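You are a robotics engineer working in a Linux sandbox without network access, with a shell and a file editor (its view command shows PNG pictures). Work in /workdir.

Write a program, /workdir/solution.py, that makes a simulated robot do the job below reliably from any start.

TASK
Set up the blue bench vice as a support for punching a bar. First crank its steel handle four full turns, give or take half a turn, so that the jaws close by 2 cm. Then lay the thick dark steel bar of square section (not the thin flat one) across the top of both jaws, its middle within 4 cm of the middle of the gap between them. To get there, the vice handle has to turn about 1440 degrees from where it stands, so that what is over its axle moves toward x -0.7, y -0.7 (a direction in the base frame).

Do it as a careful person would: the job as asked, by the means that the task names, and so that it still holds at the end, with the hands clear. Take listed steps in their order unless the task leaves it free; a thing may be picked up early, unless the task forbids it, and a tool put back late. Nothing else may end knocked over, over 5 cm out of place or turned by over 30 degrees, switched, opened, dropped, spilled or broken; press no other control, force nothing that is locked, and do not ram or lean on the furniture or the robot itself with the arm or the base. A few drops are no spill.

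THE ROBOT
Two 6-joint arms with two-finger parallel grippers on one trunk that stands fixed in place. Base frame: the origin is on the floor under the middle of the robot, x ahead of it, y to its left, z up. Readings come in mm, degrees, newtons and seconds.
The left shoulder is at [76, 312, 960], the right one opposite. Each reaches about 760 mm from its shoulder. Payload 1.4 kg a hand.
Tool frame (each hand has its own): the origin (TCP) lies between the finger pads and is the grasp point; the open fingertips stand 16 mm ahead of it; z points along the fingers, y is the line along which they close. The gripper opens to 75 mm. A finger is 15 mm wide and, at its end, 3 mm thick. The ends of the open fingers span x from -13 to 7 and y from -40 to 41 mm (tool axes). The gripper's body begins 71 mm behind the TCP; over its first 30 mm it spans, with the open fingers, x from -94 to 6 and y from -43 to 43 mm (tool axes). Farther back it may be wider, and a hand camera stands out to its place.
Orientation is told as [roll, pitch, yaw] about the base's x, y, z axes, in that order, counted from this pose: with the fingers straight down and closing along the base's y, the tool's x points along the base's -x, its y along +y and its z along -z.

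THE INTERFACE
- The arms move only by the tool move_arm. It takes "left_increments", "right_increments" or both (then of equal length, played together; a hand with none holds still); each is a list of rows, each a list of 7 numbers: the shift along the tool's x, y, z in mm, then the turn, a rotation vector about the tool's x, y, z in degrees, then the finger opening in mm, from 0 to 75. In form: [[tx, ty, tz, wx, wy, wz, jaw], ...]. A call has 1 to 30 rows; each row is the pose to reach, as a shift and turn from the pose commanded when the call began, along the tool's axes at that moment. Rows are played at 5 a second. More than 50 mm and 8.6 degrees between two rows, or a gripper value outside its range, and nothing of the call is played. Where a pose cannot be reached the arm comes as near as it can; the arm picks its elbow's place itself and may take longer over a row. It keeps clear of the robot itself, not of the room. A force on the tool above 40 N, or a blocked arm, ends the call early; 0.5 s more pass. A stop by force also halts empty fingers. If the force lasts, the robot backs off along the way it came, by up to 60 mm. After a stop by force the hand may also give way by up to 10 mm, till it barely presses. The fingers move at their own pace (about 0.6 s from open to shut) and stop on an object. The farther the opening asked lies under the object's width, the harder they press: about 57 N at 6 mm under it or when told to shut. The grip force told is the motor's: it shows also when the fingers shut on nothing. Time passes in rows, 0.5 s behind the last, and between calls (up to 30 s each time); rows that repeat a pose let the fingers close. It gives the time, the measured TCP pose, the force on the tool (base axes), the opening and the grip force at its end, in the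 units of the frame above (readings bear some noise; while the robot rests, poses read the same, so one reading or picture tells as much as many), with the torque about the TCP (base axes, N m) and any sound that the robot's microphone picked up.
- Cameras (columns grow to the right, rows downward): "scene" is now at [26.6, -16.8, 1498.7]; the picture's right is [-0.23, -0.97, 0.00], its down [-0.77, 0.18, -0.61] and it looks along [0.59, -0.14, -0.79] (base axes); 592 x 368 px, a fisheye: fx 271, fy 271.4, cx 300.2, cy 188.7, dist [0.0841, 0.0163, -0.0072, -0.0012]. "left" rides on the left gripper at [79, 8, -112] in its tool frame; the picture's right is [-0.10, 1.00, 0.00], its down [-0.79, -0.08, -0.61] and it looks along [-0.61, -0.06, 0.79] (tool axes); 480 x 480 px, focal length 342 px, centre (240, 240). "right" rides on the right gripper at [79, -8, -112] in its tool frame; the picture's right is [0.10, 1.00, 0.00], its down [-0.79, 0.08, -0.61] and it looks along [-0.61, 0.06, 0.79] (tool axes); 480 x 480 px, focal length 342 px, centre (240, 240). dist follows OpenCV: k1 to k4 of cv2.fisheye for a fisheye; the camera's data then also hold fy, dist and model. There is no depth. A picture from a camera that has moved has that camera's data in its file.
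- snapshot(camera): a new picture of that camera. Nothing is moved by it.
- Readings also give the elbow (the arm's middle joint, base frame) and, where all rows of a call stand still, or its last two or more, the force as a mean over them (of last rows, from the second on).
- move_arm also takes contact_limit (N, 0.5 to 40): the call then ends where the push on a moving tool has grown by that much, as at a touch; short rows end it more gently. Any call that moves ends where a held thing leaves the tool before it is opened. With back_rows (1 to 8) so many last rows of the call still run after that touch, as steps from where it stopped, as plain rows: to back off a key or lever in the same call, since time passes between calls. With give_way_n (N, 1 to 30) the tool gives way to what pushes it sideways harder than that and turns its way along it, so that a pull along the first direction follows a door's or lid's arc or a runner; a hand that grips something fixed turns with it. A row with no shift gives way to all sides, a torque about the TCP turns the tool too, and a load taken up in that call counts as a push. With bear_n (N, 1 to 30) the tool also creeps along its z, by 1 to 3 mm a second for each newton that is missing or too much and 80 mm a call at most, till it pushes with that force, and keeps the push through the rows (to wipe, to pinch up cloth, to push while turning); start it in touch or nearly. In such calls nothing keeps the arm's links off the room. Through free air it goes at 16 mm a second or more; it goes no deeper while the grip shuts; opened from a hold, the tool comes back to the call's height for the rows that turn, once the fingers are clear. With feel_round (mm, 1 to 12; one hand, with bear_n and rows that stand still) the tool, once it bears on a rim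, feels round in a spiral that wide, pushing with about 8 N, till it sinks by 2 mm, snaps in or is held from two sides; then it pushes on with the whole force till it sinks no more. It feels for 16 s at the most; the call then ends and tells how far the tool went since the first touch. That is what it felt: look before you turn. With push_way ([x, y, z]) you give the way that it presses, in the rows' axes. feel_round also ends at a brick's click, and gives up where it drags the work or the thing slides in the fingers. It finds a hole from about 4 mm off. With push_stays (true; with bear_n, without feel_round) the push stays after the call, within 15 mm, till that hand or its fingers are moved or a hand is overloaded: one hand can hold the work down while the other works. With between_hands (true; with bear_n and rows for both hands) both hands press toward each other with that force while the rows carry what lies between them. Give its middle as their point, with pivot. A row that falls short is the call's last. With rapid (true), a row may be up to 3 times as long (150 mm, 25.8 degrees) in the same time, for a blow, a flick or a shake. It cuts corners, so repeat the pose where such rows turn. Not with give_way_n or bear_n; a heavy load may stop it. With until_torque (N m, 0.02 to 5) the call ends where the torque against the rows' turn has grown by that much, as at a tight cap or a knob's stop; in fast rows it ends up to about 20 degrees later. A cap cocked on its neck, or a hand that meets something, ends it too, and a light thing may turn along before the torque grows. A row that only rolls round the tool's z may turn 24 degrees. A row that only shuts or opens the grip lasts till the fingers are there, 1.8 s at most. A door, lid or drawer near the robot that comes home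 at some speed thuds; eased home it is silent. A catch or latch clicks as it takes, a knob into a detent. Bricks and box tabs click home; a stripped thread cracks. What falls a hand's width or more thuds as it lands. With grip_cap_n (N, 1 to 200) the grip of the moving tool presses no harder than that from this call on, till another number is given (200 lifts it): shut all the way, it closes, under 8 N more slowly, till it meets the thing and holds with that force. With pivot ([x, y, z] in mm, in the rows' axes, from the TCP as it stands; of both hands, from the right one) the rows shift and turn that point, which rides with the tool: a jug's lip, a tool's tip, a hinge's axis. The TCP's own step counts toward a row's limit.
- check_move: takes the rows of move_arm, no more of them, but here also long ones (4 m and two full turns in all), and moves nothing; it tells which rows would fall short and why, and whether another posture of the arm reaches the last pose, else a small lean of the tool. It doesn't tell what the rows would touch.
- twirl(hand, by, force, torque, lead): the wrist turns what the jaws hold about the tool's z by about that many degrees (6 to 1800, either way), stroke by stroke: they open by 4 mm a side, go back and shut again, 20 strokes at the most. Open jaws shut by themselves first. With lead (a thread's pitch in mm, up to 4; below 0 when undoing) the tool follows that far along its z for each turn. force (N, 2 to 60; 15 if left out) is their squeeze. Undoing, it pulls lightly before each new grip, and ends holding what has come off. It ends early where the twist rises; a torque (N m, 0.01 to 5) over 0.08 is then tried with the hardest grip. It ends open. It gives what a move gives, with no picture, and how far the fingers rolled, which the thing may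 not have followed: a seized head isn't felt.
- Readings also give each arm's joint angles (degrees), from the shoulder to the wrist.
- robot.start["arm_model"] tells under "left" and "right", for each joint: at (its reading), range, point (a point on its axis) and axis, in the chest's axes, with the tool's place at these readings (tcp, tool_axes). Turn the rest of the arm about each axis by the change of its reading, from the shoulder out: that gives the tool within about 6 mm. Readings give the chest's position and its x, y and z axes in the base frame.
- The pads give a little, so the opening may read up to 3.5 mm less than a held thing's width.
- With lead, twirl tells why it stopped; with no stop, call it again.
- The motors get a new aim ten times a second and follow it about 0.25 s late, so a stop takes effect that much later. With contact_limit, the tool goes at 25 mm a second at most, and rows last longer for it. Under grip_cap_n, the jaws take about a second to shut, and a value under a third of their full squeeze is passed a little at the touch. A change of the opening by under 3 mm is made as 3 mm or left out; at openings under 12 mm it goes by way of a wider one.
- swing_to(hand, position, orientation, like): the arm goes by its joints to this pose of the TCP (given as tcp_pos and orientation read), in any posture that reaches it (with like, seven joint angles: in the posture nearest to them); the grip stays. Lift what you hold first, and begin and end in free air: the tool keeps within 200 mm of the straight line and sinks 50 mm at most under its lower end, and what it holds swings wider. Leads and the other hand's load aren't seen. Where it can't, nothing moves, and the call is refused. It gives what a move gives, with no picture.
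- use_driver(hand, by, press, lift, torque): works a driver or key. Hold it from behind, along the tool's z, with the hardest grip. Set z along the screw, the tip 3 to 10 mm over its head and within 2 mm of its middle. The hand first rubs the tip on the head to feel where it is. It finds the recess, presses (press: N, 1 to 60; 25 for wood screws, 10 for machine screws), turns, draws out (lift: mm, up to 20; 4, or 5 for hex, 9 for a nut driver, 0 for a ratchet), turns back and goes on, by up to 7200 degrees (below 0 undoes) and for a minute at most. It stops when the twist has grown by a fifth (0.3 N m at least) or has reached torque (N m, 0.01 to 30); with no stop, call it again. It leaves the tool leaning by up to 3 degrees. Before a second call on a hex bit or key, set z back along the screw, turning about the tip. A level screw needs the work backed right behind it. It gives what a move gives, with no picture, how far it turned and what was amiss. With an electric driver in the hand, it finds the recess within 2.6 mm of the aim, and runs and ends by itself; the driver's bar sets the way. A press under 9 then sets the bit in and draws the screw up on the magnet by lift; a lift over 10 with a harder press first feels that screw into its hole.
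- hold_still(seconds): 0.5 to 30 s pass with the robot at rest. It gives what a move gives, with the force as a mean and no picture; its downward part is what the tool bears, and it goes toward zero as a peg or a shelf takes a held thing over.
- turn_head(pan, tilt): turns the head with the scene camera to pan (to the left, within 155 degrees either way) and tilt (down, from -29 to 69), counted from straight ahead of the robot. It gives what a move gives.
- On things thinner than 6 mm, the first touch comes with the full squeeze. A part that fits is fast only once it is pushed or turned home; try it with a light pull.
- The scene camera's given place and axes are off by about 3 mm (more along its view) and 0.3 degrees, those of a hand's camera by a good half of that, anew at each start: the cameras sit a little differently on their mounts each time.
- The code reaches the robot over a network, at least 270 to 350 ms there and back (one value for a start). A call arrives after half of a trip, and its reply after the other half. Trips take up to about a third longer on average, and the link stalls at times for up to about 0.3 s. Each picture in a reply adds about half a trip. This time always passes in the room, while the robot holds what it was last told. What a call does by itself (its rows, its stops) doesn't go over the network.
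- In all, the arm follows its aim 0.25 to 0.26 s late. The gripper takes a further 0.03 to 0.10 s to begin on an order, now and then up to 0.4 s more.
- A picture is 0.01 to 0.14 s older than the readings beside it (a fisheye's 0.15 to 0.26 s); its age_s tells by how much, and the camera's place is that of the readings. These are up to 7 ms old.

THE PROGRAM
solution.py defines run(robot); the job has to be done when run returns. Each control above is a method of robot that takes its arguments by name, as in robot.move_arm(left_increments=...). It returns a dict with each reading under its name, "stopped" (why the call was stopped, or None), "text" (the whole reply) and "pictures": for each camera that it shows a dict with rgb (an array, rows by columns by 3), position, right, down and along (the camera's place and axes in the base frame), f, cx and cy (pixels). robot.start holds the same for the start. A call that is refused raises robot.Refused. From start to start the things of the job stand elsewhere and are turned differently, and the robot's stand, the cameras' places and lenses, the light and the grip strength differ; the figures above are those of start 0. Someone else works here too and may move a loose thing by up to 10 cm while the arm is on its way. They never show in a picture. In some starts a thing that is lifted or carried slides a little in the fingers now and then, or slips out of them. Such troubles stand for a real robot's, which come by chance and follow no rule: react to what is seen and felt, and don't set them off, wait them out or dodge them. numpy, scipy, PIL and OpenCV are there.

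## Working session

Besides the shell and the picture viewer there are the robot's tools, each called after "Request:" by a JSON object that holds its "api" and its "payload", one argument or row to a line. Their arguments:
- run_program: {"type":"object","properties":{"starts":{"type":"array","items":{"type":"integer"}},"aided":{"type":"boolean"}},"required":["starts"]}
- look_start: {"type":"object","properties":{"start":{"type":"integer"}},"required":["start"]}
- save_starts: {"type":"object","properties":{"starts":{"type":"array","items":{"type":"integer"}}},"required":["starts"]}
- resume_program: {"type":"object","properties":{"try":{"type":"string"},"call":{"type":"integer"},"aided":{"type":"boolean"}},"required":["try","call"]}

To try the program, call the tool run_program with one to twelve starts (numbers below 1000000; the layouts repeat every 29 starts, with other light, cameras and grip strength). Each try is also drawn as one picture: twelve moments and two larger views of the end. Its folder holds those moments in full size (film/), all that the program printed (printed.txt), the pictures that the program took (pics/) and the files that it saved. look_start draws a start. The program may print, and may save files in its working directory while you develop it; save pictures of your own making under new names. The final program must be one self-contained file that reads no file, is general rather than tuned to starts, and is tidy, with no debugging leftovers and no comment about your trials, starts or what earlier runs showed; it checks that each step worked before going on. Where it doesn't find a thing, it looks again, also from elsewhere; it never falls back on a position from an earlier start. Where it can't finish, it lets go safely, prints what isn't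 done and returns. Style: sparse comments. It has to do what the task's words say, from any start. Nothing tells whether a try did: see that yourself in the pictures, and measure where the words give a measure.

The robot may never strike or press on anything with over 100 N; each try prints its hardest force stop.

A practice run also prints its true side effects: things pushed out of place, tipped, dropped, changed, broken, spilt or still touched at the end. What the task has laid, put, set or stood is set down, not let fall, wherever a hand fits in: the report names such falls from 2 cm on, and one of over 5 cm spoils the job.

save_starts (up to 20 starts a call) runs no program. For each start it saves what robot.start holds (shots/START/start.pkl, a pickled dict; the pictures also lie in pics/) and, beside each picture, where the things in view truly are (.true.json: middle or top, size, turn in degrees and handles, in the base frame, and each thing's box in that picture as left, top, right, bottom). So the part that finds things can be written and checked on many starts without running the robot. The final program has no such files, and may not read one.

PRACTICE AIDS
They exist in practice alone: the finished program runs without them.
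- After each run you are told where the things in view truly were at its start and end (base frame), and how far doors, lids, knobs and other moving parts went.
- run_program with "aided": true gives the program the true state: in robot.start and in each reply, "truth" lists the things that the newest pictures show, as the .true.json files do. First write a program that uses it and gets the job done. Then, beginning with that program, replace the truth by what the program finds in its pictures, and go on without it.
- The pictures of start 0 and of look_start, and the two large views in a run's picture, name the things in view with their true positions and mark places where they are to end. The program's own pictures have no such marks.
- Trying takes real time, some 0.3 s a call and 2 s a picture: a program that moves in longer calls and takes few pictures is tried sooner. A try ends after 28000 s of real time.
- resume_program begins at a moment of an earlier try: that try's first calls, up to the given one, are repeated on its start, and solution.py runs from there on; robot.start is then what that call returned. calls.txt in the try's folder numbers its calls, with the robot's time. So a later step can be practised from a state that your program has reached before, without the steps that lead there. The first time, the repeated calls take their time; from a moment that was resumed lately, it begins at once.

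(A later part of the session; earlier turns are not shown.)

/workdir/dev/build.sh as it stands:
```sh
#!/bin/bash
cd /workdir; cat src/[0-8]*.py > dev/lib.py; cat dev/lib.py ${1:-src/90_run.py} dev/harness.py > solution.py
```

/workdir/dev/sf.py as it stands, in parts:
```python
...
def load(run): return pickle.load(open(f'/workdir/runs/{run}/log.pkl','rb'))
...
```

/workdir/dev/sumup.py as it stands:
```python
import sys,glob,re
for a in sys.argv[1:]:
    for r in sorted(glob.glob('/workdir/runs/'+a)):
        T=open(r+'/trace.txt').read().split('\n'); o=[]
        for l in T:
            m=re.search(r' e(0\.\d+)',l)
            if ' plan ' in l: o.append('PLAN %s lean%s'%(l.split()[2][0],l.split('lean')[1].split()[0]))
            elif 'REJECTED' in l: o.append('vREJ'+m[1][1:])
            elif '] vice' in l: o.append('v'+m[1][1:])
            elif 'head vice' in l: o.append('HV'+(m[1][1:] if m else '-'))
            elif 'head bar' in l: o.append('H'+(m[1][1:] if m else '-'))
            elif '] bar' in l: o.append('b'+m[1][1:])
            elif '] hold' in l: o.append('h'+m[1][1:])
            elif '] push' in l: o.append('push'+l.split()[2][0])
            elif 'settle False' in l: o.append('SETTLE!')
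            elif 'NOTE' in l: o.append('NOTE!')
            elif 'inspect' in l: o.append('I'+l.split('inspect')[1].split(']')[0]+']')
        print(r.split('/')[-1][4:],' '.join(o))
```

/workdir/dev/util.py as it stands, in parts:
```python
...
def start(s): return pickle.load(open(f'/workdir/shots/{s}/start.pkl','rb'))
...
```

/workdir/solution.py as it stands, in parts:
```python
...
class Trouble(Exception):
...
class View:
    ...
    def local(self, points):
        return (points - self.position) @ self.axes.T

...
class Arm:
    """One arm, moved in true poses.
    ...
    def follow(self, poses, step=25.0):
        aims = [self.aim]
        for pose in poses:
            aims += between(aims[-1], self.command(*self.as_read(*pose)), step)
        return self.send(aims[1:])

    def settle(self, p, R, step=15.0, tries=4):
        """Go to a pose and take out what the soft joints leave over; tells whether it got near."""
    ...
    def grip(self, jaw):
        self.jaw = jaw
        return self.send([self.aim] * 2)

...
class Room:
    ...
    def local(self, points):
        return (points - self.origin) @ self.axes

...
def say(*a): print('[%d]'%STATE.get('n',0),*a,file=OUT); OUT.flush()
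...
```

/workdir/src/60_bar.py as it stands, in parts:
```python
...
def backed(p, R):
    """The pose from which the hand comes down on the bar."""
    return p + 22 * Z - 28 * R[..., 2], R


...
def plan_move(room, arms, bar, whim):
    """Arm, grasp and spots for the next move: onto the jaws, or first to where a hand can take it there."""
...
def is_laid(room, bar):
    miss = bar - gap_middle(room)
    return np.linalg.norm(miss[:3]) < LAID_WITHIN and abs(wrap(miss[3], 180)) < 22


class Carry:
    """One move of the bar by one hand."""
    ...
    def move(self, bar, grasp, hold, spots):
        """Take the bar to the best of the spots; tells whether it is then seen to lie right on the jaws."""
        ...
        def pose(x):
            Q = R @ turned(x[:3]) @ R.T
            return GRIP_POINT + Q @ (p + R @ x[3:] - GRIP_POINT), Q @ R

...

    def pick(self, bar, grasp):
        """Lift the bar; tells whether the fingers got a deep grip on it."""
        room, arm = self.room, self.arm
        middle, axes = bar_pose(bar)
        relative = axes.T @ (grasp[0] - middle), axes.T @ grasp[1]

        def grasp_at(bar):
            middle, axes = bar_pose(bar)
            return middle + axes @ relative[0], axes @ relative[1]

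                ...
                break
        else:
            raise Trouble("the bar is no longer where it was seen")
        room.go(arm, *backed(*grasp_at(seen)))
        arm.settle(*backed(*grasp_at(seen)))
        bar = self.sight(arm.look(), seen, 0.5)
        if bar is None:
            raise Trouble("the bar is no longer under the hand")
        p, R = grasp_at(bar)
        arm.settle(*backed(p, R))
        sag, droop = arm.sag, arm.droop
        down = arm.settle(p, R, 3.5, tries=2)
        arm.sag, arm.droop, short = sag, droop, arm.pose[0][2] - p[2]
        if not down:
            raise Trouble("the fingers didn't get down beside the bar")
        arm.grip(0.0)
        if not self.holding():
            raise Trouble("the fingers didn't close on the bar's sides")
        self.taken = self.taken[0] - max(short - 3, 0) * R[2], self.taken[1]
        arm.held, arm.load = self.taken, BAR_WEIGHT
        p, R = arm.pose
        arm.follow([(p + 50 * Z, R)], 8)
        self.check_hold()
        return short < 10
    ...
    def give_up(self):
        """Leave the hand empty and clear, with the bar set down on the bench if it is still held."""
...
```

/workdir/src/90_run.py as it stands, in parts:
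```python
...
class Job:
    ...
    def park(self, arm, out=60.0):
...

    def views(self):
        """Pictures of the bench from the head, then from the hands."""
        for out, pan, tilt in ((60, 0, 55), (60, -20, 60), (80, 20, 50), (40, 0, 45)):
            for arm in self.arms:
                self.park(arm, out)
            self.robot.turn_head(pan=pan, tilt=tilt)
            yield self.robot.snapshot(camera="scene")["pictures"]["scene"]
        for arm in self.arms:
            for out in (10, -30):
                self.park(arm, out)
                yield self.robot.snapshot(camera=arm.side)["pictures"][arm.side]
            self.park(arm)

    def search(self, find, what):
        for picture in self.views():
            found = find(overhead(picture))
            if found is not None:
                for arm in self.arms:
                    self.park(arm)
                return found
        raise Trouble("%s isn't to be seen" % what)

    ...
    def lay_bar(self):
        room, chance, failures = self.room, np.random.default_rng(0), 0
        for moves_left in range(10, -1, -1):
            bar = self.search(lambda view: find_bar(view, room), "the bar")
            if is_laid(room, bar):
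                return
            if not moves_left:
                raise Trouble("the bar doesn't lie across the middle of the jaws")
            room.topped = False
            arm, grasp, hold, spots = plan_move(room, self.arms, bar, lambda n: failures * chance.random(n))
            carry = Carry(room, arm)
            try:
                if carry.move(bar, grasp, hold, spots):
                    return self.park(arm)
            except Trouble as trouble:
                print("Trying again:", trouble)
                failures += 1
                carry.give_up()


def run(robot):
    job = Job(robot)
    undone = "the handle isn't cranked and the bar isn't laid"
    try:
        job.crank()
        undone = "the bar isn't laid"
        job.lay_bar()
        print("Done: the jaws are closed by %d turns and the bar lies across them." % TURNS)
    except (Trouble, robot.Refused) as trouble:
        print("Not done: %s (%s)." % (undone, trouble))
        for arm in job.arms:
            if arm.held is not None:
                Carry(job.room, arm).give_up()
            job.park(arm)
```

Request:
{"api": "run_program", "payload": {
  "starts": [60,62,64,66,67,68,69,71,72,77,83,85],
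  "aided": true
}}

```text
start 60: the program ran to its end; ended at 242 s after 124 calls; force stops 0; side effects: none; picture: runs/013_start60/film.png
truly, at the start (base frame, mm): vice handle middle [479.0, 172.0, 810.0], turned to -0.0 degrees (shut 0.0, open 2448.0); square steel bar middle [557.0, -98.0, 771.0], turned -151.0 degrees; vice jaw middle [539.0, 111.0, 825.0], slid to -0.0 (shut 0.0, open 34.0)
truly, at the end (base frame, mm): vice handle middle [493.0, 158.0, 810.0], turned to 1435.1 degrees (shut 0.0, open 2448.0); square steel bar middle [546.0, 105.0, 899.0], turned 135.0 degrees; vice jaw middle [554.0, 97.0, 825.0], slid to 19.9 (shut 0.0, open 34.0); work gloves middle [304.0, 730.0, 973.0], turned 35.0 degrees; top tool cabinet drawer middle [148.0, 784.0, 872.0], slid to 0.0 (shut 0.0, open 375.0); ear defenders middle [141.0, 919.0, 1001.0], turned -25.0 degrees; second tool cabinet drawer middle [148.0, 784.0, 779.0], slid to 0.0 (shut 0.0, open 375.0)
truly, parts that move: vice handle turns from 0 (shut) to 2448 (open) degrees: -0 at the start, -0 to 1435.1 on the way, 1435.1 at the end; vice jaw slides from 0 (shut) to 34 (open) mm: -0 at the start, -0 to 19.9 on the way, 19.9 at the end; top tool cabinet drawer slides from 0 (shut) to 375 (open) mm: 0 at the start, 0 to 0 on the way, 0 at the end; second tool cabinet drawer slides from 0 (shut) to 375 (open) mm: 0 at the start, 0 to 0 on the way, 0 at the end
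Done: the jaws are closed by 4 turns and the bar lies across them.

start 62: the program ran to its end; ended at 254 s after 125 calls; force stops 0; side effects: none; picture: runs/013_start62/film.png
truly, at the start (base frame, mm): vice handle middle [514.0, 137.0, 810.0], turned to -0.0 degrees (shut 0.0, open 2448.0); square steel bar middle [570.0, -132.0, 771.0], turned 54.0 degrees; vice jaw middle [575.0, 76.0, 825.0], slid to -0.0 (shut 0.0, open 34.0); work gloves middle [339.0, 694.0, 973.0], turned 35.0 degrees; top tool cabinet drawer middle [183.0, 749.0, 872.0], slid to 0.0 (shut 0.0, open 375.0); second tool cabinet drawer middle [183.0, 749.0, 779.0], slid to 0.0 (shut 0.0, open 375.0); ear defenders middle [176.0, 884.0, 1001.0], turned -25.0 degrees; third tool cabinet drawer middle [183.0, 749.0, 685.0], slid to 0.0 (shut 0.0, open 375.0)
truly, at the end (base frame, mm): vice handle middle [528.0, 122.0, 810.0], turned to 1444.4 degrees (shut 0.0, open 2448.0); square steel bar middle [581.0, 69.0, 899.0], turned -46.0 degrees; vice jaw middle [589.0, 62.0, 825.0], slid to 20.1 (shut 0.0, open 34.0); work gloves middle [339.0, 694.0, 973.0], turned 35.0 degrees; top tool cabinet drawer middle [183.0, 749.0, 872.0], slid to 0.0 (shut 0.0, open 375.0); ear defenders middle [176.0, 884.0, 1001.0], turned -25.0 degrees; second tool cabinet drawer middle [183.0, 749.0, 779.0], slid to 0.0 (shut 0.0, open 375.0)
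truly, parts that move: vice handle turns from 0 (shut) to 2448 (open) degrees: -0 at the start, -0 to 1444.4 on the way, 1444.4 at the end; vice jaw slides from 0 (shut) to 34 (open) mm: -0 at the start, -0 to 20.1 on the way, 20.1 at the end; top tool cabinet drawer slides from 0 (shut) to 375 (open) mm: 0 at the start, 0 to 0 on the way, 0 at the end; second tool cabinet drawer slides from 0 (shut) to 375 (open) mm: 0 at the start, 0 to 0 on the way, 0 at the end; third tool cabinet drawer slides from 0 (shut) to 375 (open) mm: 0 at the start, 0 to 0 on the way, 0 at the end
Done: the jaws are closed by 4 turns and the bar lies across them.

start 64: the program ran to its end; ended at 197 s after 101 calls; force stops 0; side effects: none; picture: runs/013_start64/film.png
truly, at the start (base frame, mm): vice handle middle [550.0, 172.0, 810.0], turned to -0.0 degrees (shut 0.0, open 2448.0); square steel bar middle [452.0, -93.0, 771.0], turned -89.0 degrees; vice jaw middle [610.0, 111.0, 825.0], slid to -0.0 (shut 0.0, open 34.0)
truly, at the end (base frame, mm): vice handle middle [564.0, 158.0, 810.0], turned to 1442.0 degrees (shut 0.0, open 2448.0); square steel bar middle [617.0, 103.0, 899.0], turned -46.0 degrees; vice jaw middle [624.0, 97.0, 825.0], slid to 20.0 (shut 0.0, open 34.0); work gloves middle [375.0, 729.0, 973.0], turned 35.0 degrees; top tool cabinet drawer middle [219.0, 784.0, 872.0], slid to 0.0 (shut 0.0, open 375.0); second tool cabinet drawer middle [219.0, 784.0, 779.0], slid to 0.0 (shut 0.0, open 375.0)
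truly, parts that move: vice handle turns from 0 (shut) to 2448 (open) degrees: -0 at the start, -0 to 1442 on the way, 1442 at the end; vice jaw slides from 0 (shut) to 34 (open) mm: -0 at the start, -0 to 20 on the way, 20 at the end; top tool cabinet drawer slides from 0 (shut) to 375 (open) mm: 0 at the start, 0 to 0 on the way, 0 at the end; second tool cabinet drawer slides from 0 (shut) to 375 (open) mm: 0 at the start, 0 to 0 on the way, 0 at the end
Done: the jaws are closed by 4 turns and the bar lies across them.

start 66: the program ran to its end; ended at 201 s after 102 calls; force stops 0; side effects: none; picture: runs/013_start66/film.png
truly, at the start (base frame, mm): vice handle middle [514.0, 137.0, 810.0], turned to -0.0 degrees (shut 0.0, open 2448.0); square steel bar middle [513.0, -71.0, 771.0], turned 162.0 degrees; vice jaw middle [575.0, 76.0, 825.0], slid to -0.0 (shut 0.0, open 34.0)
truly, at the end (base frame, mm): vice handle middle [528.0, 123.0, 810.0], turned to 1434.9 degrees (shut 0.0, open 2448.0); square steel bar middle [586.0, 70.0, 899.0], turned 136.0 degrees; vice jaw middle [589.0, 62.0, 825.0], slid to 19.9 (shut 0.0, open 34.0); work gloves middle [339.0, 694.0, 973.0], turned 35.0 degrees; top tool cabinet drawer middle [183.0, 749.0, 872.0], slid to 0.0 (shut 0.0, open 375.0); second tool cabinet drawer middle [183.0, 749.0, 779.0], slid to 0.0 (shut 0.0, open 375.0)
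truly, parts that move: vice handle turns from 0 (shut) to 2448 (open) degrees: -0 at the start, -0 to 1434.9 on the way, 1434.9 at the end; vice jaw slides from 0 (shut) to 34 (open) mm: -0 at the start, -0 to 19.9 on the way, 19.9 at the end; top tool cabinet drawer slides from 0 (shut) to 375 (open) mm: 0 at the start, 0 to 0 on the way, 0 at the end; second tool cabinet drawer slides from 0 (shut) to 375 (open) mm: 0 at the start, 0 to 0 on the way, 0 at the end
Done: the jaws are closed by 4 turns and the bar lies across them.

start 67: the program ran to its end; ended at 248 s after 126 calls; force stops 0; side effects: none; picture: runs/013_start67/film.png
truly, at the start (base frame, mm): vice handle middle [585.0, 137.0, 810.0], turned to -0.0 degrees (shut 0.0, open 2448.0); square steel bar middle [506.0, -203.0, 771.0], turned 67.0 degrees; vice jaw middle [646.0, 76.0, 825.0], slid to -0.0 (shut 0.0, open 34.0); work gloves middle [410.0, 694.0, 973.0], turned 35.0 degrees; top tool cabinet drawer middle [254.0, 749.0, 872.0], slid to 0.0 (shut 0.0, open 375.0); second tool cabinet drawer middle [254.0, 749.0, 779.0], slid to 0.0 (shut 0.0, open 375.0); ear defenders middle [247.0, 884.0, 1001.0], turned -25.0 degrees; third tool cabinet drawer middle [254.0, 749.0, 685.0], slid to 0.0 (shut 0.0, open 375.0)
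truly, at the end (base frame, mm): vice handle middle [599.0, 122.0, 810.0], turned to 1441.6 degrees (shut 0.0, open 2448.0); square steel bar middle [653.0, 70.0, 899.0], turned -45.0 degrees; vice jaw middle [660.0, 62.0, 825.0], slid to 20.0 (shut 0.0, open 34.0); work gloves middle [410.0, 694.0, 973.0], turned 35.0 degrees; top tool cabinet drawer middle [254.0, 749.0, 872.0], slid to 0.0 (shut 0.0, open 375.0); second tool cabinet drawer middle [254.0, 749.0, 779.0], slid to 0.0 (shut 0.0, open 375.0)
truly, parts that move: vice handle turns from 0 (shut) to 2448 (open) degrees: -0 at the start, -0 to 1441.6 on the way, 1441.6 at the end; vice jaw slides from 0 (shut) to 34 (open) mm: -0 at the start, -0 to 20 on the way, 20 at the end; top tool cabinet drawer slides from 0 (shut) to 375 (open) mm: 0 at the start, 0 to 0 on the way, 0 at the end; second tool cabinet drawer slides from 0 (shut) to 375 (open) mm: 0 at the start, 0 to 0 on the way, 0 at the end; third tool cabinet drawer slides from 0 (shut) to 375 (open) mm: 0 at the start, 0 to 0 on the way, 0 at the end
Done: the jaws are closed by 4 turns and the bar lies across them.

start 68: the program ran to its end; ended at 209 s after 100 calls; force stops 0; side effects: none; picture: runs/013_start68/film.png
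truly, at the start (base frame, mm): vice handle middle [510.0, -267.0, 810.0], turned to -0.0 degrees (shut 0.0, open 2448.0); square steel bar middle [297.0, -384.0, 771.0], turned 157.0 degrees; vice jaw middle [510.0, -353.0, 825.0], slid to -0.0 (shut 0.0, open 34.0); top tool cabinet drawer middle [709.0, 400.0, 872.0], slid to 0.0 (shut 0.0, open 375.0)
truly, at the end (base frame, mm): vice handle middle [510.0, -287.0, 810.0], turned to 1450.2 degrees (shut 0.0, open 2448.0); square steel bar middle [512.0, -360.0, 899.0], turned -90.0 degrees; vice jaw middle [510.0, -373.0, 825.0], slid to 20.1 (shut 0.0, open 34.0)
truly, parts that move: vice handle turns from 0 (shut) to 2448 (open) degrees: -0 at the start, -0 to 1450.2 on the way, 1450.2 at the end; vice jaw slides from 0 (shut) to 34 (open) mm: -0 at the start, -0 to 20.1 on the way, 20.1 at the end; top tool cabinet drawer slides from 0 (shut) to 375 (open) mm: 0 at the start, 0 to 0 on the way, 0 at the end
Done: the jaws are closed by 4 turns and the bar lies across them.

start 69: the program ran to its end; ended at 259 s after 128 calls; force stops 0; side effects: none; picture: runs/013_start69/film.png
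truly, at the start (base frame, mm): vice handle middle [585.0, 137.0, 810.0], turned to -0.0 degrees (shut 0.0, open 2448.0); square steel bar middle [557.0, -215.0, 771.0], turned 102.0 degrees; vice jaw middle [646.0, 76.0, 825.0], slid to -0.0 (shut 0.0, open 34.0)
truly, at the end (base frame, mm): vice handle middle [599.0, 122.0, 810.0], turned to 1442.5 degrees (shut 0.0, open 2448.0); square steel bar middle [659.0, 65.0, 899.0], turned 134.0 degrees; vice jaw middle [660.0, 62.0, 825.0], slid to 20.0 (shut 0.0, open 34.0); work gloves middle [410.0, 694.0, 973.0], turned 35.0 degrees; top tool cabinet drawer middle [254.0, 749.0, 872.0], slid to 0.0 (shut 0.0, open 375.0); second tool cabinet drawer middle [254.0, 749.0, 779.0], slid to 0.0 (shut 0.0, open 375.0)
truly, parts that move: vice handle turns from 0 (shut) to 2448 (open) degrees: -0 at the start, -0 to 1442.5 on the way, 1442.5 at the end; vice jaw slides from 0 (shut) to 34 (open) mm: -0 at the start, -0 to 20 on the way, 20 at the end; top tool cabinet drawer slides from 0 (shut) to 375 (open) mm: 0 at the start, 0 to 0 on the way, 0 at the end; second tool cabinet drawer slides from 0 (shut) to 375 (open) mm: 0 at the start, 0 to 0 on the way, 0 at the end
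Done: the jaws are closed by 4 turns and the bar lies across them.

start 71: the program ran to its end; ended at 240 s after 126 calls; force stops 0; side effects: none; picture: runs/013_start71/film.png
truly, at the start (base frame, mm): vice handle middle [549.0, 172.0, 810.0], turned to -0.0 degrees (shut 0.0, open 2448.0); square steel bar middle [453.0, -282.0, 771.0], turned 0.0 degrees; vice jaw middle [610.0, 111.0, 825.0], slid to -0.0 (shut 0.0, open 34.0); work gloves middle [375.0, 730.0, 973.0], turned 35.0 degrees; top tool cabinet drawer middle [218.0, 784.0, 872.0], slid to 0.0 (shut 0.0, open 375.0); second tool cabinet drawer middle [218.0, 784.0, 779.0], slid to 0.0 (shut 0.0, open 375.0)
truly, at the end (base frame, mm): vice handle middle [564.0, 158.0, 810.0], turned to 1436.5 degrees (shut 0.0, open 2448.0); square steel bar middle [617.0, 105.0, 899.0], turned -46.0 degrees; vice jaw middle [624.0, 97.0, 825.0], slid to 20.0 (shut 0.0, open 34.0); work gloves middle [375.0, 730.0, 973.0], turned 35.0 degrees; top tool cabinet drawer middle [218.0, 784.0, 872.0], slid to 0.0 (shut 0.0, open 375.0); second tool cabinet drawer middle [218.0, 784.0, 779.0], slid to 0.0 (shut 0.0, open 375.0)
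truly, parts that move: vice handle turns from 0 (shut) to 2448 (open) degrees: -0 at the start, -0 to 1436.5 on the way, 1436.5 at the end; vice jaw slides from 0 (shut) to 34 (open) mm: -0 at the start, -0 to 20 on the way, 20 at the end; top tool cabinet drawer slides from 0 (shut) to 375 (open) mm: 0 at the start, 0 to 0 on the way, 0 at the end; second tool cabinet drawer slides from 0 (shut) to 375 (open) mm: 0 at the start, 0 to 0 on the way, 0 at the end
Done: the jaws are closed by 4 turns and the bar lies across them.

start 72: the program ran to its end; ended at 206 s after 99 calls; force stops 1, the hardest at 40 N; side effects: none; picture: runs/013_start72/film.png
truly, at the start (base frame, mm): vice handle middle [510.0, -217.0, 810.0], turned to -0.0 degrees (shut 0.0, open 2448.0); square steel bar middle [232.0, -390.0, 771.0], turned -74.0 degrees; vice jaw middle [510.0, -303.0, 825.0], slid to -0.0 (shut 0.0, open 34.0)
truly, at the end (base frame, mm): vice handle middle [510.0, -237.0, 810.0], turned to 1446.7 degrees (shut 0.0, open 2448.0); square steel bar middle [508.0, -303.0, 899.0], turned 88.0 degrees; vice jaw middle [510.0, -323.0, 825.0], slid to 20.1 (shut 0.0, open 34.0); drilled steel plate middle [295.0, -740.0, 766.0], turned -95.0 degrees
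truly, parts that move: vice handle turns from 0 (shut) to 2448 (open) degrees: -0 at the start, -0 to 1446.7 on the way, 1446.7 at the end; vice jaw slides from 0 (shut) to 34 (open) mm: -0 at the start, -0 to 20.1 on the way, 20.1 at the end
NOTE call 84 stopped in row 1 (right hand): the force on the tool passed its limit at 40 N (the readings are from after the stop); the commanded pose is now the measured one
Done: the jaws are closed by 4 turns and the bar lies across them.

start 77: the program ran to its end; ended at 261 s after 130 calls; force stops 0; side effects: none; picture: runs/013_start77/film.png
truly, at the start (base frame, mm): vice handle middle [585.0, 207.0, 810.0], turned to -0.0 degrees (shut 0.0, open 2448.0); square steel bar middle [663.0, -7.0, 771.0], turned 128.0 degrees; vice jaw middle [646.0, 147.0, 825.0], slid to -0.0 (shut 0.0, open 34.0)
truly, at the end (base frame, mm): vice handle middle [599.0, 193.0, 810.0], turned to 1439.0 degrees (shut 0.0, open 2448.0); square steel bar middle [649.0, 141.0, 899.0], turned 135.0 degrees; vice jaw middle [660.0, 132.0, 825.0], slid to 20.0 (shut 0.0, open 34.0); work gloves middle [410.0, 765.0, 973.0], turned 35.0 degrees; top tool cabinet drawer middle [254.0, 820.0, 872.0], slid to 0.0 (shut 0.0, open 375.0)
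truly, parts that move: vice handle turns from 0 (shut) to 2448 (open) degrees: -0 at the start, -0 to 1439 on the way, 1439 at the end; vice jaw slides from 0 (shut) to 34 (open) mm: -0 at the start, -0 to 20 on the way, 20 at the end; top tool cabinet drawer slides from 0 (shut) to 375 (open) mm: 0 at the start, 0 to 0 on the way, 0 at the end; second tool cabinet drawer slides from 0 (shut) to 375 (open) mm: 0 at the start, 0 to 0 on the way, 0 at the end
Done: the jaws are closed by 4 turns and the bar lies across them.

start 83: the program ran to its end; ended at 250 s after 127 calls; force stops 0; side effects: none; picture: runs/013_start83/film.png
truly, at the start (base frame, mm): vice handle middle [549.0, 172.0, 810.0], turned to -0.0 degrees (shut 0.0, open 2448.0); square steel bar middle [486.0, -139.0, 771.0], turned -131.0 degrees; vice jaw middle [610.0, 111.0, 825.0], slid to -0.0 (shut 0.0, open 34.0); work gloves middle [375.0, 730.0, 973.0], turned 35.0 degrees; top tool cabinet drawer middle [218.0, 784.0, 872.0], slid to 0.0 (shut 0.0, open 375.0); second tool cabinet drawer middle [218.0, 784.0, 779.0], slid to 0.0 (shut 0.0, open 375.0); ear defenders middle [212.0, 919.0, 1001.0], turned -25.0 degrees
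truly, at the end (base frame, mm): vice handle middle [564.0, 158.0, 810.0], turned to 1436.2 degrees (shut 0.0, open 2448.0); square steel bar middle [618.0, 105.0, 899.0], turned 134.0 degrees; vice jaw middle [624.0, 97.0, 825.0], slid to 19.9 (shut 0.0, open 34.0); work gloves middle [375.0, 730.0, 973.0], turned 35.0 degrees; top tool cabinet drawer middle [218.0, 784.0, 872.0], slid to 0.0 (shut 0.0, open 375.0); second tool cabinet drawer middle [218.0, 784.0, 779.0], slid to 0.0 (shut 0.0, open 375.0)
truly, parts that move: vice handle turns from 0 (shut) to 2448 (open) degrees: -0 at the start, -0 to 1436.2 on the way, 1436.2 at the end; vice jaw slides from 0 (shut) to 34 (open) mm: -0 at the start, -0 to 19.9 on the way, 19.9 at the end; top tool cabinet drawer slides from 0 (shut) to 375 (open) mm: 0 at the start, 0 to 0 on the way, 0 at the end; second tool cabinet drawer slides from 0 (shut) to 375 (open) mm: 0 at the start, 0 to 0 on the way, 0 at the end
Done: the jaws are closed by 4 turns and the bar lies across them.

start 85: the program ran to its end; ended at 194 s after 98 calls; force stops 0; side effects: none; picture: runs/013_start85/film.png
truly, at the start (base frame, mm): vice handle middle [317.0, 510.0, 810.0], turned to -0.0 degrees (shut 0.0, open 2448.0); square steel bar middle [490.0, 241.0, 771.0], turned -180.0 degrees; vice jaw middle [403.0, 510.0, 825.0], slid to -0.0 (shut 0.0, open 34.0); open tin of paste wax middle [500.0, 700.0, 769.0], turned 0.0 degrees
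truly, at the end (base frame, mm): vice handle middle [337.0, 510.0, 810.0], turned to 1453.6 degrees (shut 0.0, open 2448.0); square steel bar middle [405.0, 507.0, 899.0], turned 179.0 degrees; vice jaw middle [423.0, 510.0, 825.0], slid to 20.2 (shut 0.0, open 34.0)
truly, parts that move: vice handle turns from 0 (shut) to 2448 (open) degrees: -0 at the start, -0 to 1453.6 on the way, 1453.6 at the end; vice jaw slides from 0 (shut) to 34 (open) mm: -0 at the start, -0 to 20.2 on the way, 20.2 at the end
Done: the jaws are closed by 4 turns and the bar lies across them.
```

```bash
cd /workdir && python dev/sumup.py '013*'; sed -n '/plan/,$p' runs/013_start72/trace.txt; python - <<'E'
import pickle,numpy as np
np.set_printoptions(precision=1,suppress=True,linewidth=200)
s,L,F=pickle.load(open('runs/013_start72/log.pkl','rb'))
L=[l for l in L if l[0]!='miss']
for i in list(range(76,90)):
    n,kw,r=L[i]
    print(i+1,n,len(kw.get('right_increments',[])),r.get('time'),r.get('right_tcp_pos'),r.get('right_force'),r.get('right_opening'),r.get('right_joint angles'),r.get('stopped'))
E
```

```text
start60 HV.65 v.77 v.77 v.73 pushT v.74 v.76 H.38 H.84 PLAN r lean20 b.85 b.78 h.75 h.86 H.37 H.88 PLAN l lean25 v.78 b.87 b.88 h.90 h.86 b.83 v.77 I [545.2 105.9 900.5]
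start62 HV.63 v.78 v.75 v.77 pushT v.75 v.77 H.38 H.75 PLAN r lean20 b.85 b.84 h.72 h.87 H.42 H.86 PLAN l lean35 v.79 b.90 b.91 h.88 h.90 b.85 v.80 I [572.1  73.3 899.9]
start64 HV.60 v.73 v.72 v.71 pushT v.72 v.74 H.38 H.75 PLAN l lean40 v.76 b.77 b.78 h.94 h.89 b.82 v.74 I [616.9 102.5 899.5]
start66 HV.64 v.77 v.75 v.74 pushT v.75 v.78 H.40 H.80 PLAN l lean35 v.76 b.90 b.92 h.76 h.92 b.82 v.80 I [594.4  69.2 899.5]
start67 HV.59 v.74 v.74 v.74 pushT v.74 v.75 H.43 H.78 PLAN r lean15 b.83 b.85 h.89 h.88 H.43 H.80 PLAN l lean50 v.80 b.81 b.83 h.91 h.86 b.85 v.76 I [649.4  65.2 898.6]
start68 HV.71 v.78 v.76 v.77 pushT v.74 v.75 H.44 H.91 PLAN r lean0 v.73 b.79 b.71 h.70 h.80 b.82 v.70 I [ 507.7 -365.7  898.8]
start69 HV.62 v.75 v.75 v.73 pushT v.73 v.74 H.42 H.77 PLAN r lean25 b.82 b.81 h.88 h.88 H.42 H.80 PLAN l lean50 v.79 b.89 b.88 h.61 h.61 b.87 v.79 I [665.1  67.4 898.4]
start71 HV.57 v.76 v.75 v.73 pushT v.75 v.76 H.38 H.84 PLAN r lean15 b.88 b.82 h.88 h.63 H.40 H.75 PLAN l lean40 v.78 b.82 b.82 h.85 h.88 b.85 v.78 I [617.3 110.  898.1]
start72 HV.67 v.73 v.77 v.75 pushT v.68 v.74 H.38 H.71 PLAN r lean0 v.73 b.85 b.78 NOTE! h.67 h.67 b.90 v.71 I [ 506.4 -304.1  899.4]
start77 HV.54 v.78 v.77 v.73 pushT v.78 v.75 H.37 H.64 PLAN l lean50 v.78 b.89 b.79 h.88 h.91 H.41 H.75 PLAN l lean50 v.76 b.90 b.91 h.78 h.94 b.85 v.77 I [655.  143.3 900.9]
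start83 HV.62 v.77 v.77 v.77 pushT v.77 v.78 H.37 H.74 PLAN r lean15 b.83 b.80 h.77 h.87 H.36 H.80 PLAN l lean40 v.80 b.84 b.88 h.88 h.92 b.87 v.80 I [620.1  98.9 898.5]
start85 HV.61 v.73 v.72 v.72 pushT v.74 v.71 H.47 H.87 PLAN l lean15 v.65 b.82 b.88 h.77 h.66 b.82 v.81 I [403.3 504.8 901.1]
[72] plan right hold [-15.   -0.    6.5] lean 0 q [-35.1   8.6   0.  148.8  22.6  90.   49.5] 26.160806438921895 to [74.5  0.  89. ] 0
[74] vice #8 [  -0.4    1.9   -2.2   -3.8   -5.4    2.8   20.7 1448.2] e0.73 c0.38 s0.69 sc0.92 [1446.7, 20.1, [232.0, -390.0, 771.0], -74.0, 0]
[76] bar #9 [   6.9    2.6   -0.5    5.2   -2.5    5.1  225.6 -390.2  -73.9] e0.85 c1.18 s1.00 sc1.13 [1446.7, 20.1, [232.0, -390.0, 771.0], -74.0, 0]
[78] settle True miss [-1.2  0.9 -0.9] [-0.2  0.4  0. ] sag [0. 0. 0.] [0. 0. 0.] err [ 1.4 -7.9  7.9] [ 6.5  4.6 -2.6]
[79] bar #10 [  -0.4   -0.4   -0.1   -1.4    1.6    1.3  228.  -393.   -73.6] e0.78 c0.83 s1.00 sc1.06 [1446.7, 20.1, [232.0, -390.0, 771.0], -74.0, 0]
[81] settle True miss [-0.7  0.1  0. ] [-0.1  0.2  0.1] sag [ 2.4 -1.9  1.2] [-0.3  0.   0.1] err [ 0.  -6.3  9.3] [ 6.1  4.2 -2.7]
[83] settle True miss [-3.7  1.9 -8.8] [-0.2  0.1 -0.3] sag [-0.8 -0.1 -6.9] [-0.2  0.4  0.1] err [ 0.  -6.3  9.3] [ 6.1  4.2 -2.7]
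[84] NOTE stopped in row 1 (right hand): the force on the tool passed its limit at 40 N (the readings are from after the stop); the commanded pose is now the measured one
[84] grip 0.0 22.0 [ 220.7 -380.9  786.7]
[86] hold #11 [0.9 5.9 1.5 6.9 3.  0.4] e0.67 c0.00 s0.53 sc0.65 [1446.7, 20.1, [223.0, -389.0, 816.0], -83.0, 2]
[89] hold #12 [-0.1 -7.7  0.9 -1.5  2.4  5.1] e0.67 c0.00 s0.41 sc0.65 [1446.7, 20.1, [507.0, -305.0, 942.0], 88.0, 11]
[91] settle True miss [-0.1  0.4  0.2] [ 0.2  0.3 -0. ] sag [ 2.2  0.3 -1.1] [-0.1  0.3  0.5] err [-3.8 -5.4  2.8] [-0.4  1.9 -2.2]
[93] down 0 [0.4 0.4 6. ]
[95] grip 46.0 45.8 [ 507.3 -324.1  918.7]
[98] bar #13 [  -0.7    1.2    0.3    1.5   -1.7   -0.   507.1 -307.4   88.6] e0.90 c0.00 s0.73 sc0.90 [1446.7, 20.1, [508.0, -303.0, 899.0], 88.0, 0]
[98] vice #14 [   0.6   -1.2   -0.1   -2.2    2.7   -1.2   20.6 1448.5] e0.71 c0.39 s0.52 sc0.90 [1446.7, 20.1, [508.0, -303.0, 899.0], 88.0, 0]
[98] inspect [ 506.4 -304.1  899.4] 88.51377133532006 1.7321783298601758
77 move_arm 3 157.1 [223.4, -368.1, 820.5] [0.3, -1.9, 1.6] 45.5 [-31.2, -10.0, 0.0, 152.0, 30.6, 92.5, 50.0] None
78 move_arm 1 158.1 [223.8, -368.3, 820.5] [1.2, -2.4, 0.8] 45.5 [-31.2, -10.0, 0.0, 152.1, 30.5, 92.5, 50.0] None
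79 snapshot 0 None None None None None None
80 move_arm 1 159.9 [223.3, -369.4, 816.8] [-2.9, 3.5, -0.2] 45.5 [-31.4, -8.2, 0.0, 151.7, 29.9, 92.5, 49.4] None
81 move_arm 1 160.9 [227.0, -371.8, 818.2] [-3.6, 2.4, 0.0] 45.5 [-31.3, -7.7, 0.0, 150.9, 30.0, 92.7, 49.5] None
82 move_arm 15 164.7 [230.3, -373.9, 778.3] [-2.3, 1.6, 16.6] 45.8 [-31.3, 2.4, 0.0, 154.7, 15.7, 92.7, 49.4] None
83 move_arm 3 166.2 [230.0, -373.6, 777.0] [-2.3, -0.7, 28.4] 45.8 [-31.3, 3.1, 0.0, 154.4, 15.8, 92.7, 49.1] None
84 move_arm 2 167.3 [220.7, -374.6, 777.4] [0.8, 0.6, 2.0] 22.0 [-31.4, 2.9, 0.0, 154.2, 17.9, 94.4, 48.5] stopped in row 1 (right hand): the force on the tool passed its limit at 40 N (the readings are from after the stop); the commanded pose is now the measured one
85 move_arm 7 169.6 [218.4, -372.0, 822.7] [1.9, 0.4, -8.5] 21.7 [-31.2, -7.0, 0.0, 148.9, 34.5, 94.3, 48.8] None
86 snapshot 0 None None None None None None
87 move_arm 30 177.5 [345.5, -390.1, 947.7] [-5.0, 1.1, -7.2] 21.7 [-12.5, 16.2, 0.0, 93.9, 71.4, 92.9, -24.0] None
88 move_arm 22 182.8 [509.1, -322.3, 954.9] [1.9, 1.0, -5.6] 21.7 [2.8, 32.8, 0.0, 68.4, 70.8, 90.0, -89.0] None
89 snapshot 0 None None None None None None
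90 move_arm 3 184.9 [510.9, -321.7, 936.4] [-1.6, -0.6, -3.5] 21.7 [2.9, 32.9, 0.0, 72.6, 66.3, 90.0, -89.0] None
```

```bash
cd /workdir && python - <<'E'
p='src/60_bar.py'; s=open(p).read()
old=s[s.index("        p, R = grasp_at(bar)\n        arm.settle(*backed(p, R))"):s.index("        arm.grip(0.0)")]
new='''        p, R = grasp_at(bar)
        arm.settle(*backed(p, R))
        short = self.descend(p, R)
'''
s=s.replace(old,new)
s=s.replace('''    def pick(self, bar, grasp):
''','''    def descend(self, p, R):
        """Bring the open fingers down beside the bar, resting lightly; gives how far above p they stay."""
        arm = self.arm
        free = arm.follow([(p, R)], 3.5)
        miss, give = p - arm.pose[0], arm.kin.give(arm.q)[0][2, 2]
        if free and np.linalg.norm(miss) > 3:
            free = arm.follow([(p + 0.8 * miss * min(1, 4 * give / np.linalg.norm(miss)), R)], 3.5)
        short = max(arm.pose[0][2] - p[2], 0)
        if not free or np.linalg.norm(p - arm.pose[0]) > 18:
            raise Trouble("the fingers didn't get down beside the bar")
        arm.follow([(p + short * Z, R)], 3.5)
        return short

    def pick(self, bar, grasp):
''')
open(p,'w').write(s)

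p='src/90_run.py'; s=open(p).read()
s=s.replace('''    def views(self):
        """Pictures of the bench from the head, then from the hands."""
        for out, pan, tilt in ((60, 0, 55), (60, -20, 60), (80, 20, 50), (40, 0, 45)):
''','''    def views(self, first):
        """Pictures of the bench from the head, then from the hands."""
        for out, pan, tilt in np.roll([(60, 0, 55), (60, -20, 60), (80, 20, 50), (40, 0, 45)], -first, 0).tolist():
''')
s=s.replace('''    def search(self, find, what):
        for picture in self.views():''','''    def search(self, find, what, first=0):
        for picture in self.views(first):''')
old=s[s.index("            bar = self.search(lambda"):s.index("def run(robot)")]
new='''            bar = self.search(lambda view: find_bar(view, room), "the bar", failures // 2)
            if is_laid(room, bar):
                return
            if not moves_left:
                raise Trouble("the bar doesn't lie across the middle of the jaws")
            carry = None
            try:
                room.topped = False
                arm, *move = plan_move(room, self.arms, bar, lambda n: failures * chance.random(n))
                carry = Carry(room, arm)
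                if carry.move(bar, *move):
                    return self.park(arm)
            except Trouble as trouble:
                print("Trying again:", trouble)
                failures += 1
                if carry:
                    carry.give_up()


'''
s=s.replace(old,new)
s=s.replace('''        for arm in job.arms:
            if arm.held is not None:
                Carry(job.room, arm).give_up()
            job.park(arm)
''','''        for arm in job.arms:
            with suppress(Trouble, robot.Refused):
                if arm.held is not None:
                    Carry(job.room, arm).give_up()
                job.park(arm)
''')
open(p,'w').write(s)
E
cat > dev/faults.py <<'E'

# fault injection, chosen by a hash of the start's readings
import zlib
FAULT={}
_fb=find_bar
def find_bar(view,room):
    b=_fb(view,room)
    if b is not None and FAULT.get('kind')=='moved' and not FAULT.get('done'):
        FAULT['done']=True; rng=FAULT['rng']
        for _ in range(100):
            a=rng.uniform(0,6.28); d=rng.uniform(20,100)*np.array([np.cos(a),np.sin(a),0,0]); l=room.local((b+d)[:3])
            if l[0]>120 and l[1]<-150: break
        say('FAULT moved',d); print('FAULT moved',d); return b+d
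    return b
_js=jaw_spots
def jaw_spots(room):
    S=_js(room)
    if FAULT.get('kind')=='offset' and not FAULT.get('done'):
        return [(s+np.r_[room.axes@FAULT['off'],0],e) for s,e in S]
    return S
_lg=Carry.let_go
def let_go(self):
    _lg(self)
    if FAULT.get('kind')=='offset' and self.arm.pose[0][2]>900: FAULT['done']=True
Carry.let_go=let_go
_send=Arm.send
def send(self,aims):
    if FAULT.get('kind')=='slip' and not FAULT.get('done') and self.held is not None and len(aims)>=18 and self.jaw==0:
        FAULT['done']=True; k=max(int(len(aims)*FAULT['rng'].uniform(0.15,1)),1)
        _send(self,aims[:k]); self.jaw=34.; _send(self,[self.aim]*3); self.jaw=0.; _send(self,[self.aim]*2)
        say('FAULT slip',k,len(aims),self.pose[0]); print('FAULT slip at',self.pose[0]); return False
    return _send(self,aims)
Arm.send=send
_run2=run
def run(robot):
    rng=np.random.default_rng(zlib.crc32(robot.start['pictures']['scene']['rgb'].tobytes()))
    FAULT.update(kind=KINDS[rng.integers(len(KINDS))],rng=rng,off=np.array([rng.choice([-1,1])*rng.uniform(10,30),rng.choice([-1,1])*rng.uniform(24,32),0]))
    print('FAULT',FAULT['kind'],FAULT['off'] if FAULT['kind']=='offset' else '')
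    _run2(robot)
E
bash dev/build.sh; echo "KINDS=['moved','offset','slip']" >> solution.py; cat dev/faults.py >> solution.py; python -c "import solution"; rm -f trace.txt
```

```text
(no output)
```

Request:
{"api": "run_program", "payload": {
  "starts": [72,64],
  "aided": true
}}

```text
start 72: the program ran to its end; ended at 238 s after 126 calls; force stops 0; side effects: none; picture: runs/014_start72/film.png
truly, at the start (base frame, mm): vice handle middle [510.0, -217.0, 810.0], turned to -0.0 degrees (shut 0.0, open 2448.0); square steel bar middle [232.0, -390.0, 771.0], turned -74.0 degrees; vice jaw middle [510.0, -303.0, 825.0], slid to -0.0 (shut 0.0, open 34.0)
truly, at the end (base frame, mm): vice handle middle [510.0, -237.0, 810.0], turned to 1448.8 degrees (shut 0.0, open 2448.0); square steel bar middle [515.0, -312.0, 899.0], turned -84.0 degrees; vice jaw middle [510.0, -323.0, 825.0], slid to 20.1 (shut 0.0, open 34.0); drilled steel plate middle [295.0, -740.0, 766.0], turned -95.0 degrees
truly, parts that move: vice handle turns from 0 (shut) to 2448 (open) degrees: -0 at the start, -0 to 1448.8 on the way, 1448.8 at the end; vice jaw slides from 0 (shut) to 34 (open) mm: -0 at the start, -0 to 20.1 on the way, 20.1 at the end
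FAULT offset [ 16.  -27.7   0. ]
Done: the jaws are closed by 4 turns and the bar lies across them.

start 64: the program ran to its end; ended at 262 s after 135 calls; force stops 0; side effects: none; picture: runs/014_start64/film.png
truly, at the start (base frame, mm): vice handle middle [550.0, 172.0, 810.0], turned to -0.0 degrees (shut 0.0, open 2448.0); square steel bar middle [452.0, -93.0, 771.0], turned -89.0 degrees; vice jaw middle [610.0, 111.0, 825.0], slid to -0.0 (shut 0.0, open 34.0)
truly, at the end (base frame, mm): vice handle middle [564.0, 158.0, 810.0], turned to 1442.2 degrees (shut 0.0, open 2448.0); square steel bar middle [616.0, 106.0, 899.0], turned -46.0 degrees; vice jaw middle [624.0, 97.0, 825.0], slid to 20.0 (shut 0.0, open 34.0); work gloves middle [375.0, 729.0, 973.0], turned 35.0 degrees; top tool cabinet drawer middle [219.0, 784.0, 872.0], slid to 0.0 (shut 0.0, open 375.0); second tool cabinet drawer middle [219.0, 784.0, 779.0], slid to 0.0 (shut 0.0, open 375.0)
truly, parts that move: vice handle turns from 0 (shut) to 2448 (open) degrees: -0 at the start, -0 to 1442.2 on the way, 1442.2 at the end; vice jaw slides from 0 (shut) to 34 (open) mm: -0 at the start, -0 to 20 on the way, 20 at the end; top tool cabinet drawer slides from 0 (shut) to 375 (open) mm: 0 at the start, 0 to 0 on the way, 0 at the end; second tool cabinet drawer slides from 0 (shut) to 375 (open) mm: 0 at the start, 0 to 0 on the way, 0 at the end
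FAULT offset [14.4 30.8  0. ]
Done: the jaws are closed by 4 turns and the bar lies across them.
```

```bash
cd /workdir && python dev/sumup.py '014*'; bash dev/build.sh; echo "KINDS=['moved','slip']" >> solution.py; cat dev/faults.py >> solution.py; python -c "import solution"; rm -f trace.txt
```

```text
start64 HV.60 v.73 v.72 v.71 pushT v.72 v.74 H.37 H.76 PLAN l lean45 v.76 b.80 b.85 h.94 h.89 b.76 v.76 I [645.8 117.2 899.7] H.62 H.55 PLAN l lean45 v.63 b.80 b.86 h.88 h.89 b.87 v.76 I [615.2 105.8 899.7]
start72 HV.67 v.73 v.76 v.75 pushT v.68 v.75 H.39 H.71 PLAN r lean10 v.74 b.79 b.82 h.86 h.85 b.81 v.70 I [ 482.9 -329.1  897.6] H.64 H.37 PLAN r lean15 v.65 b.83 b.87 h.90 h.89 b.81 v.69 I [ 513.6 -312.3  899.4]
```

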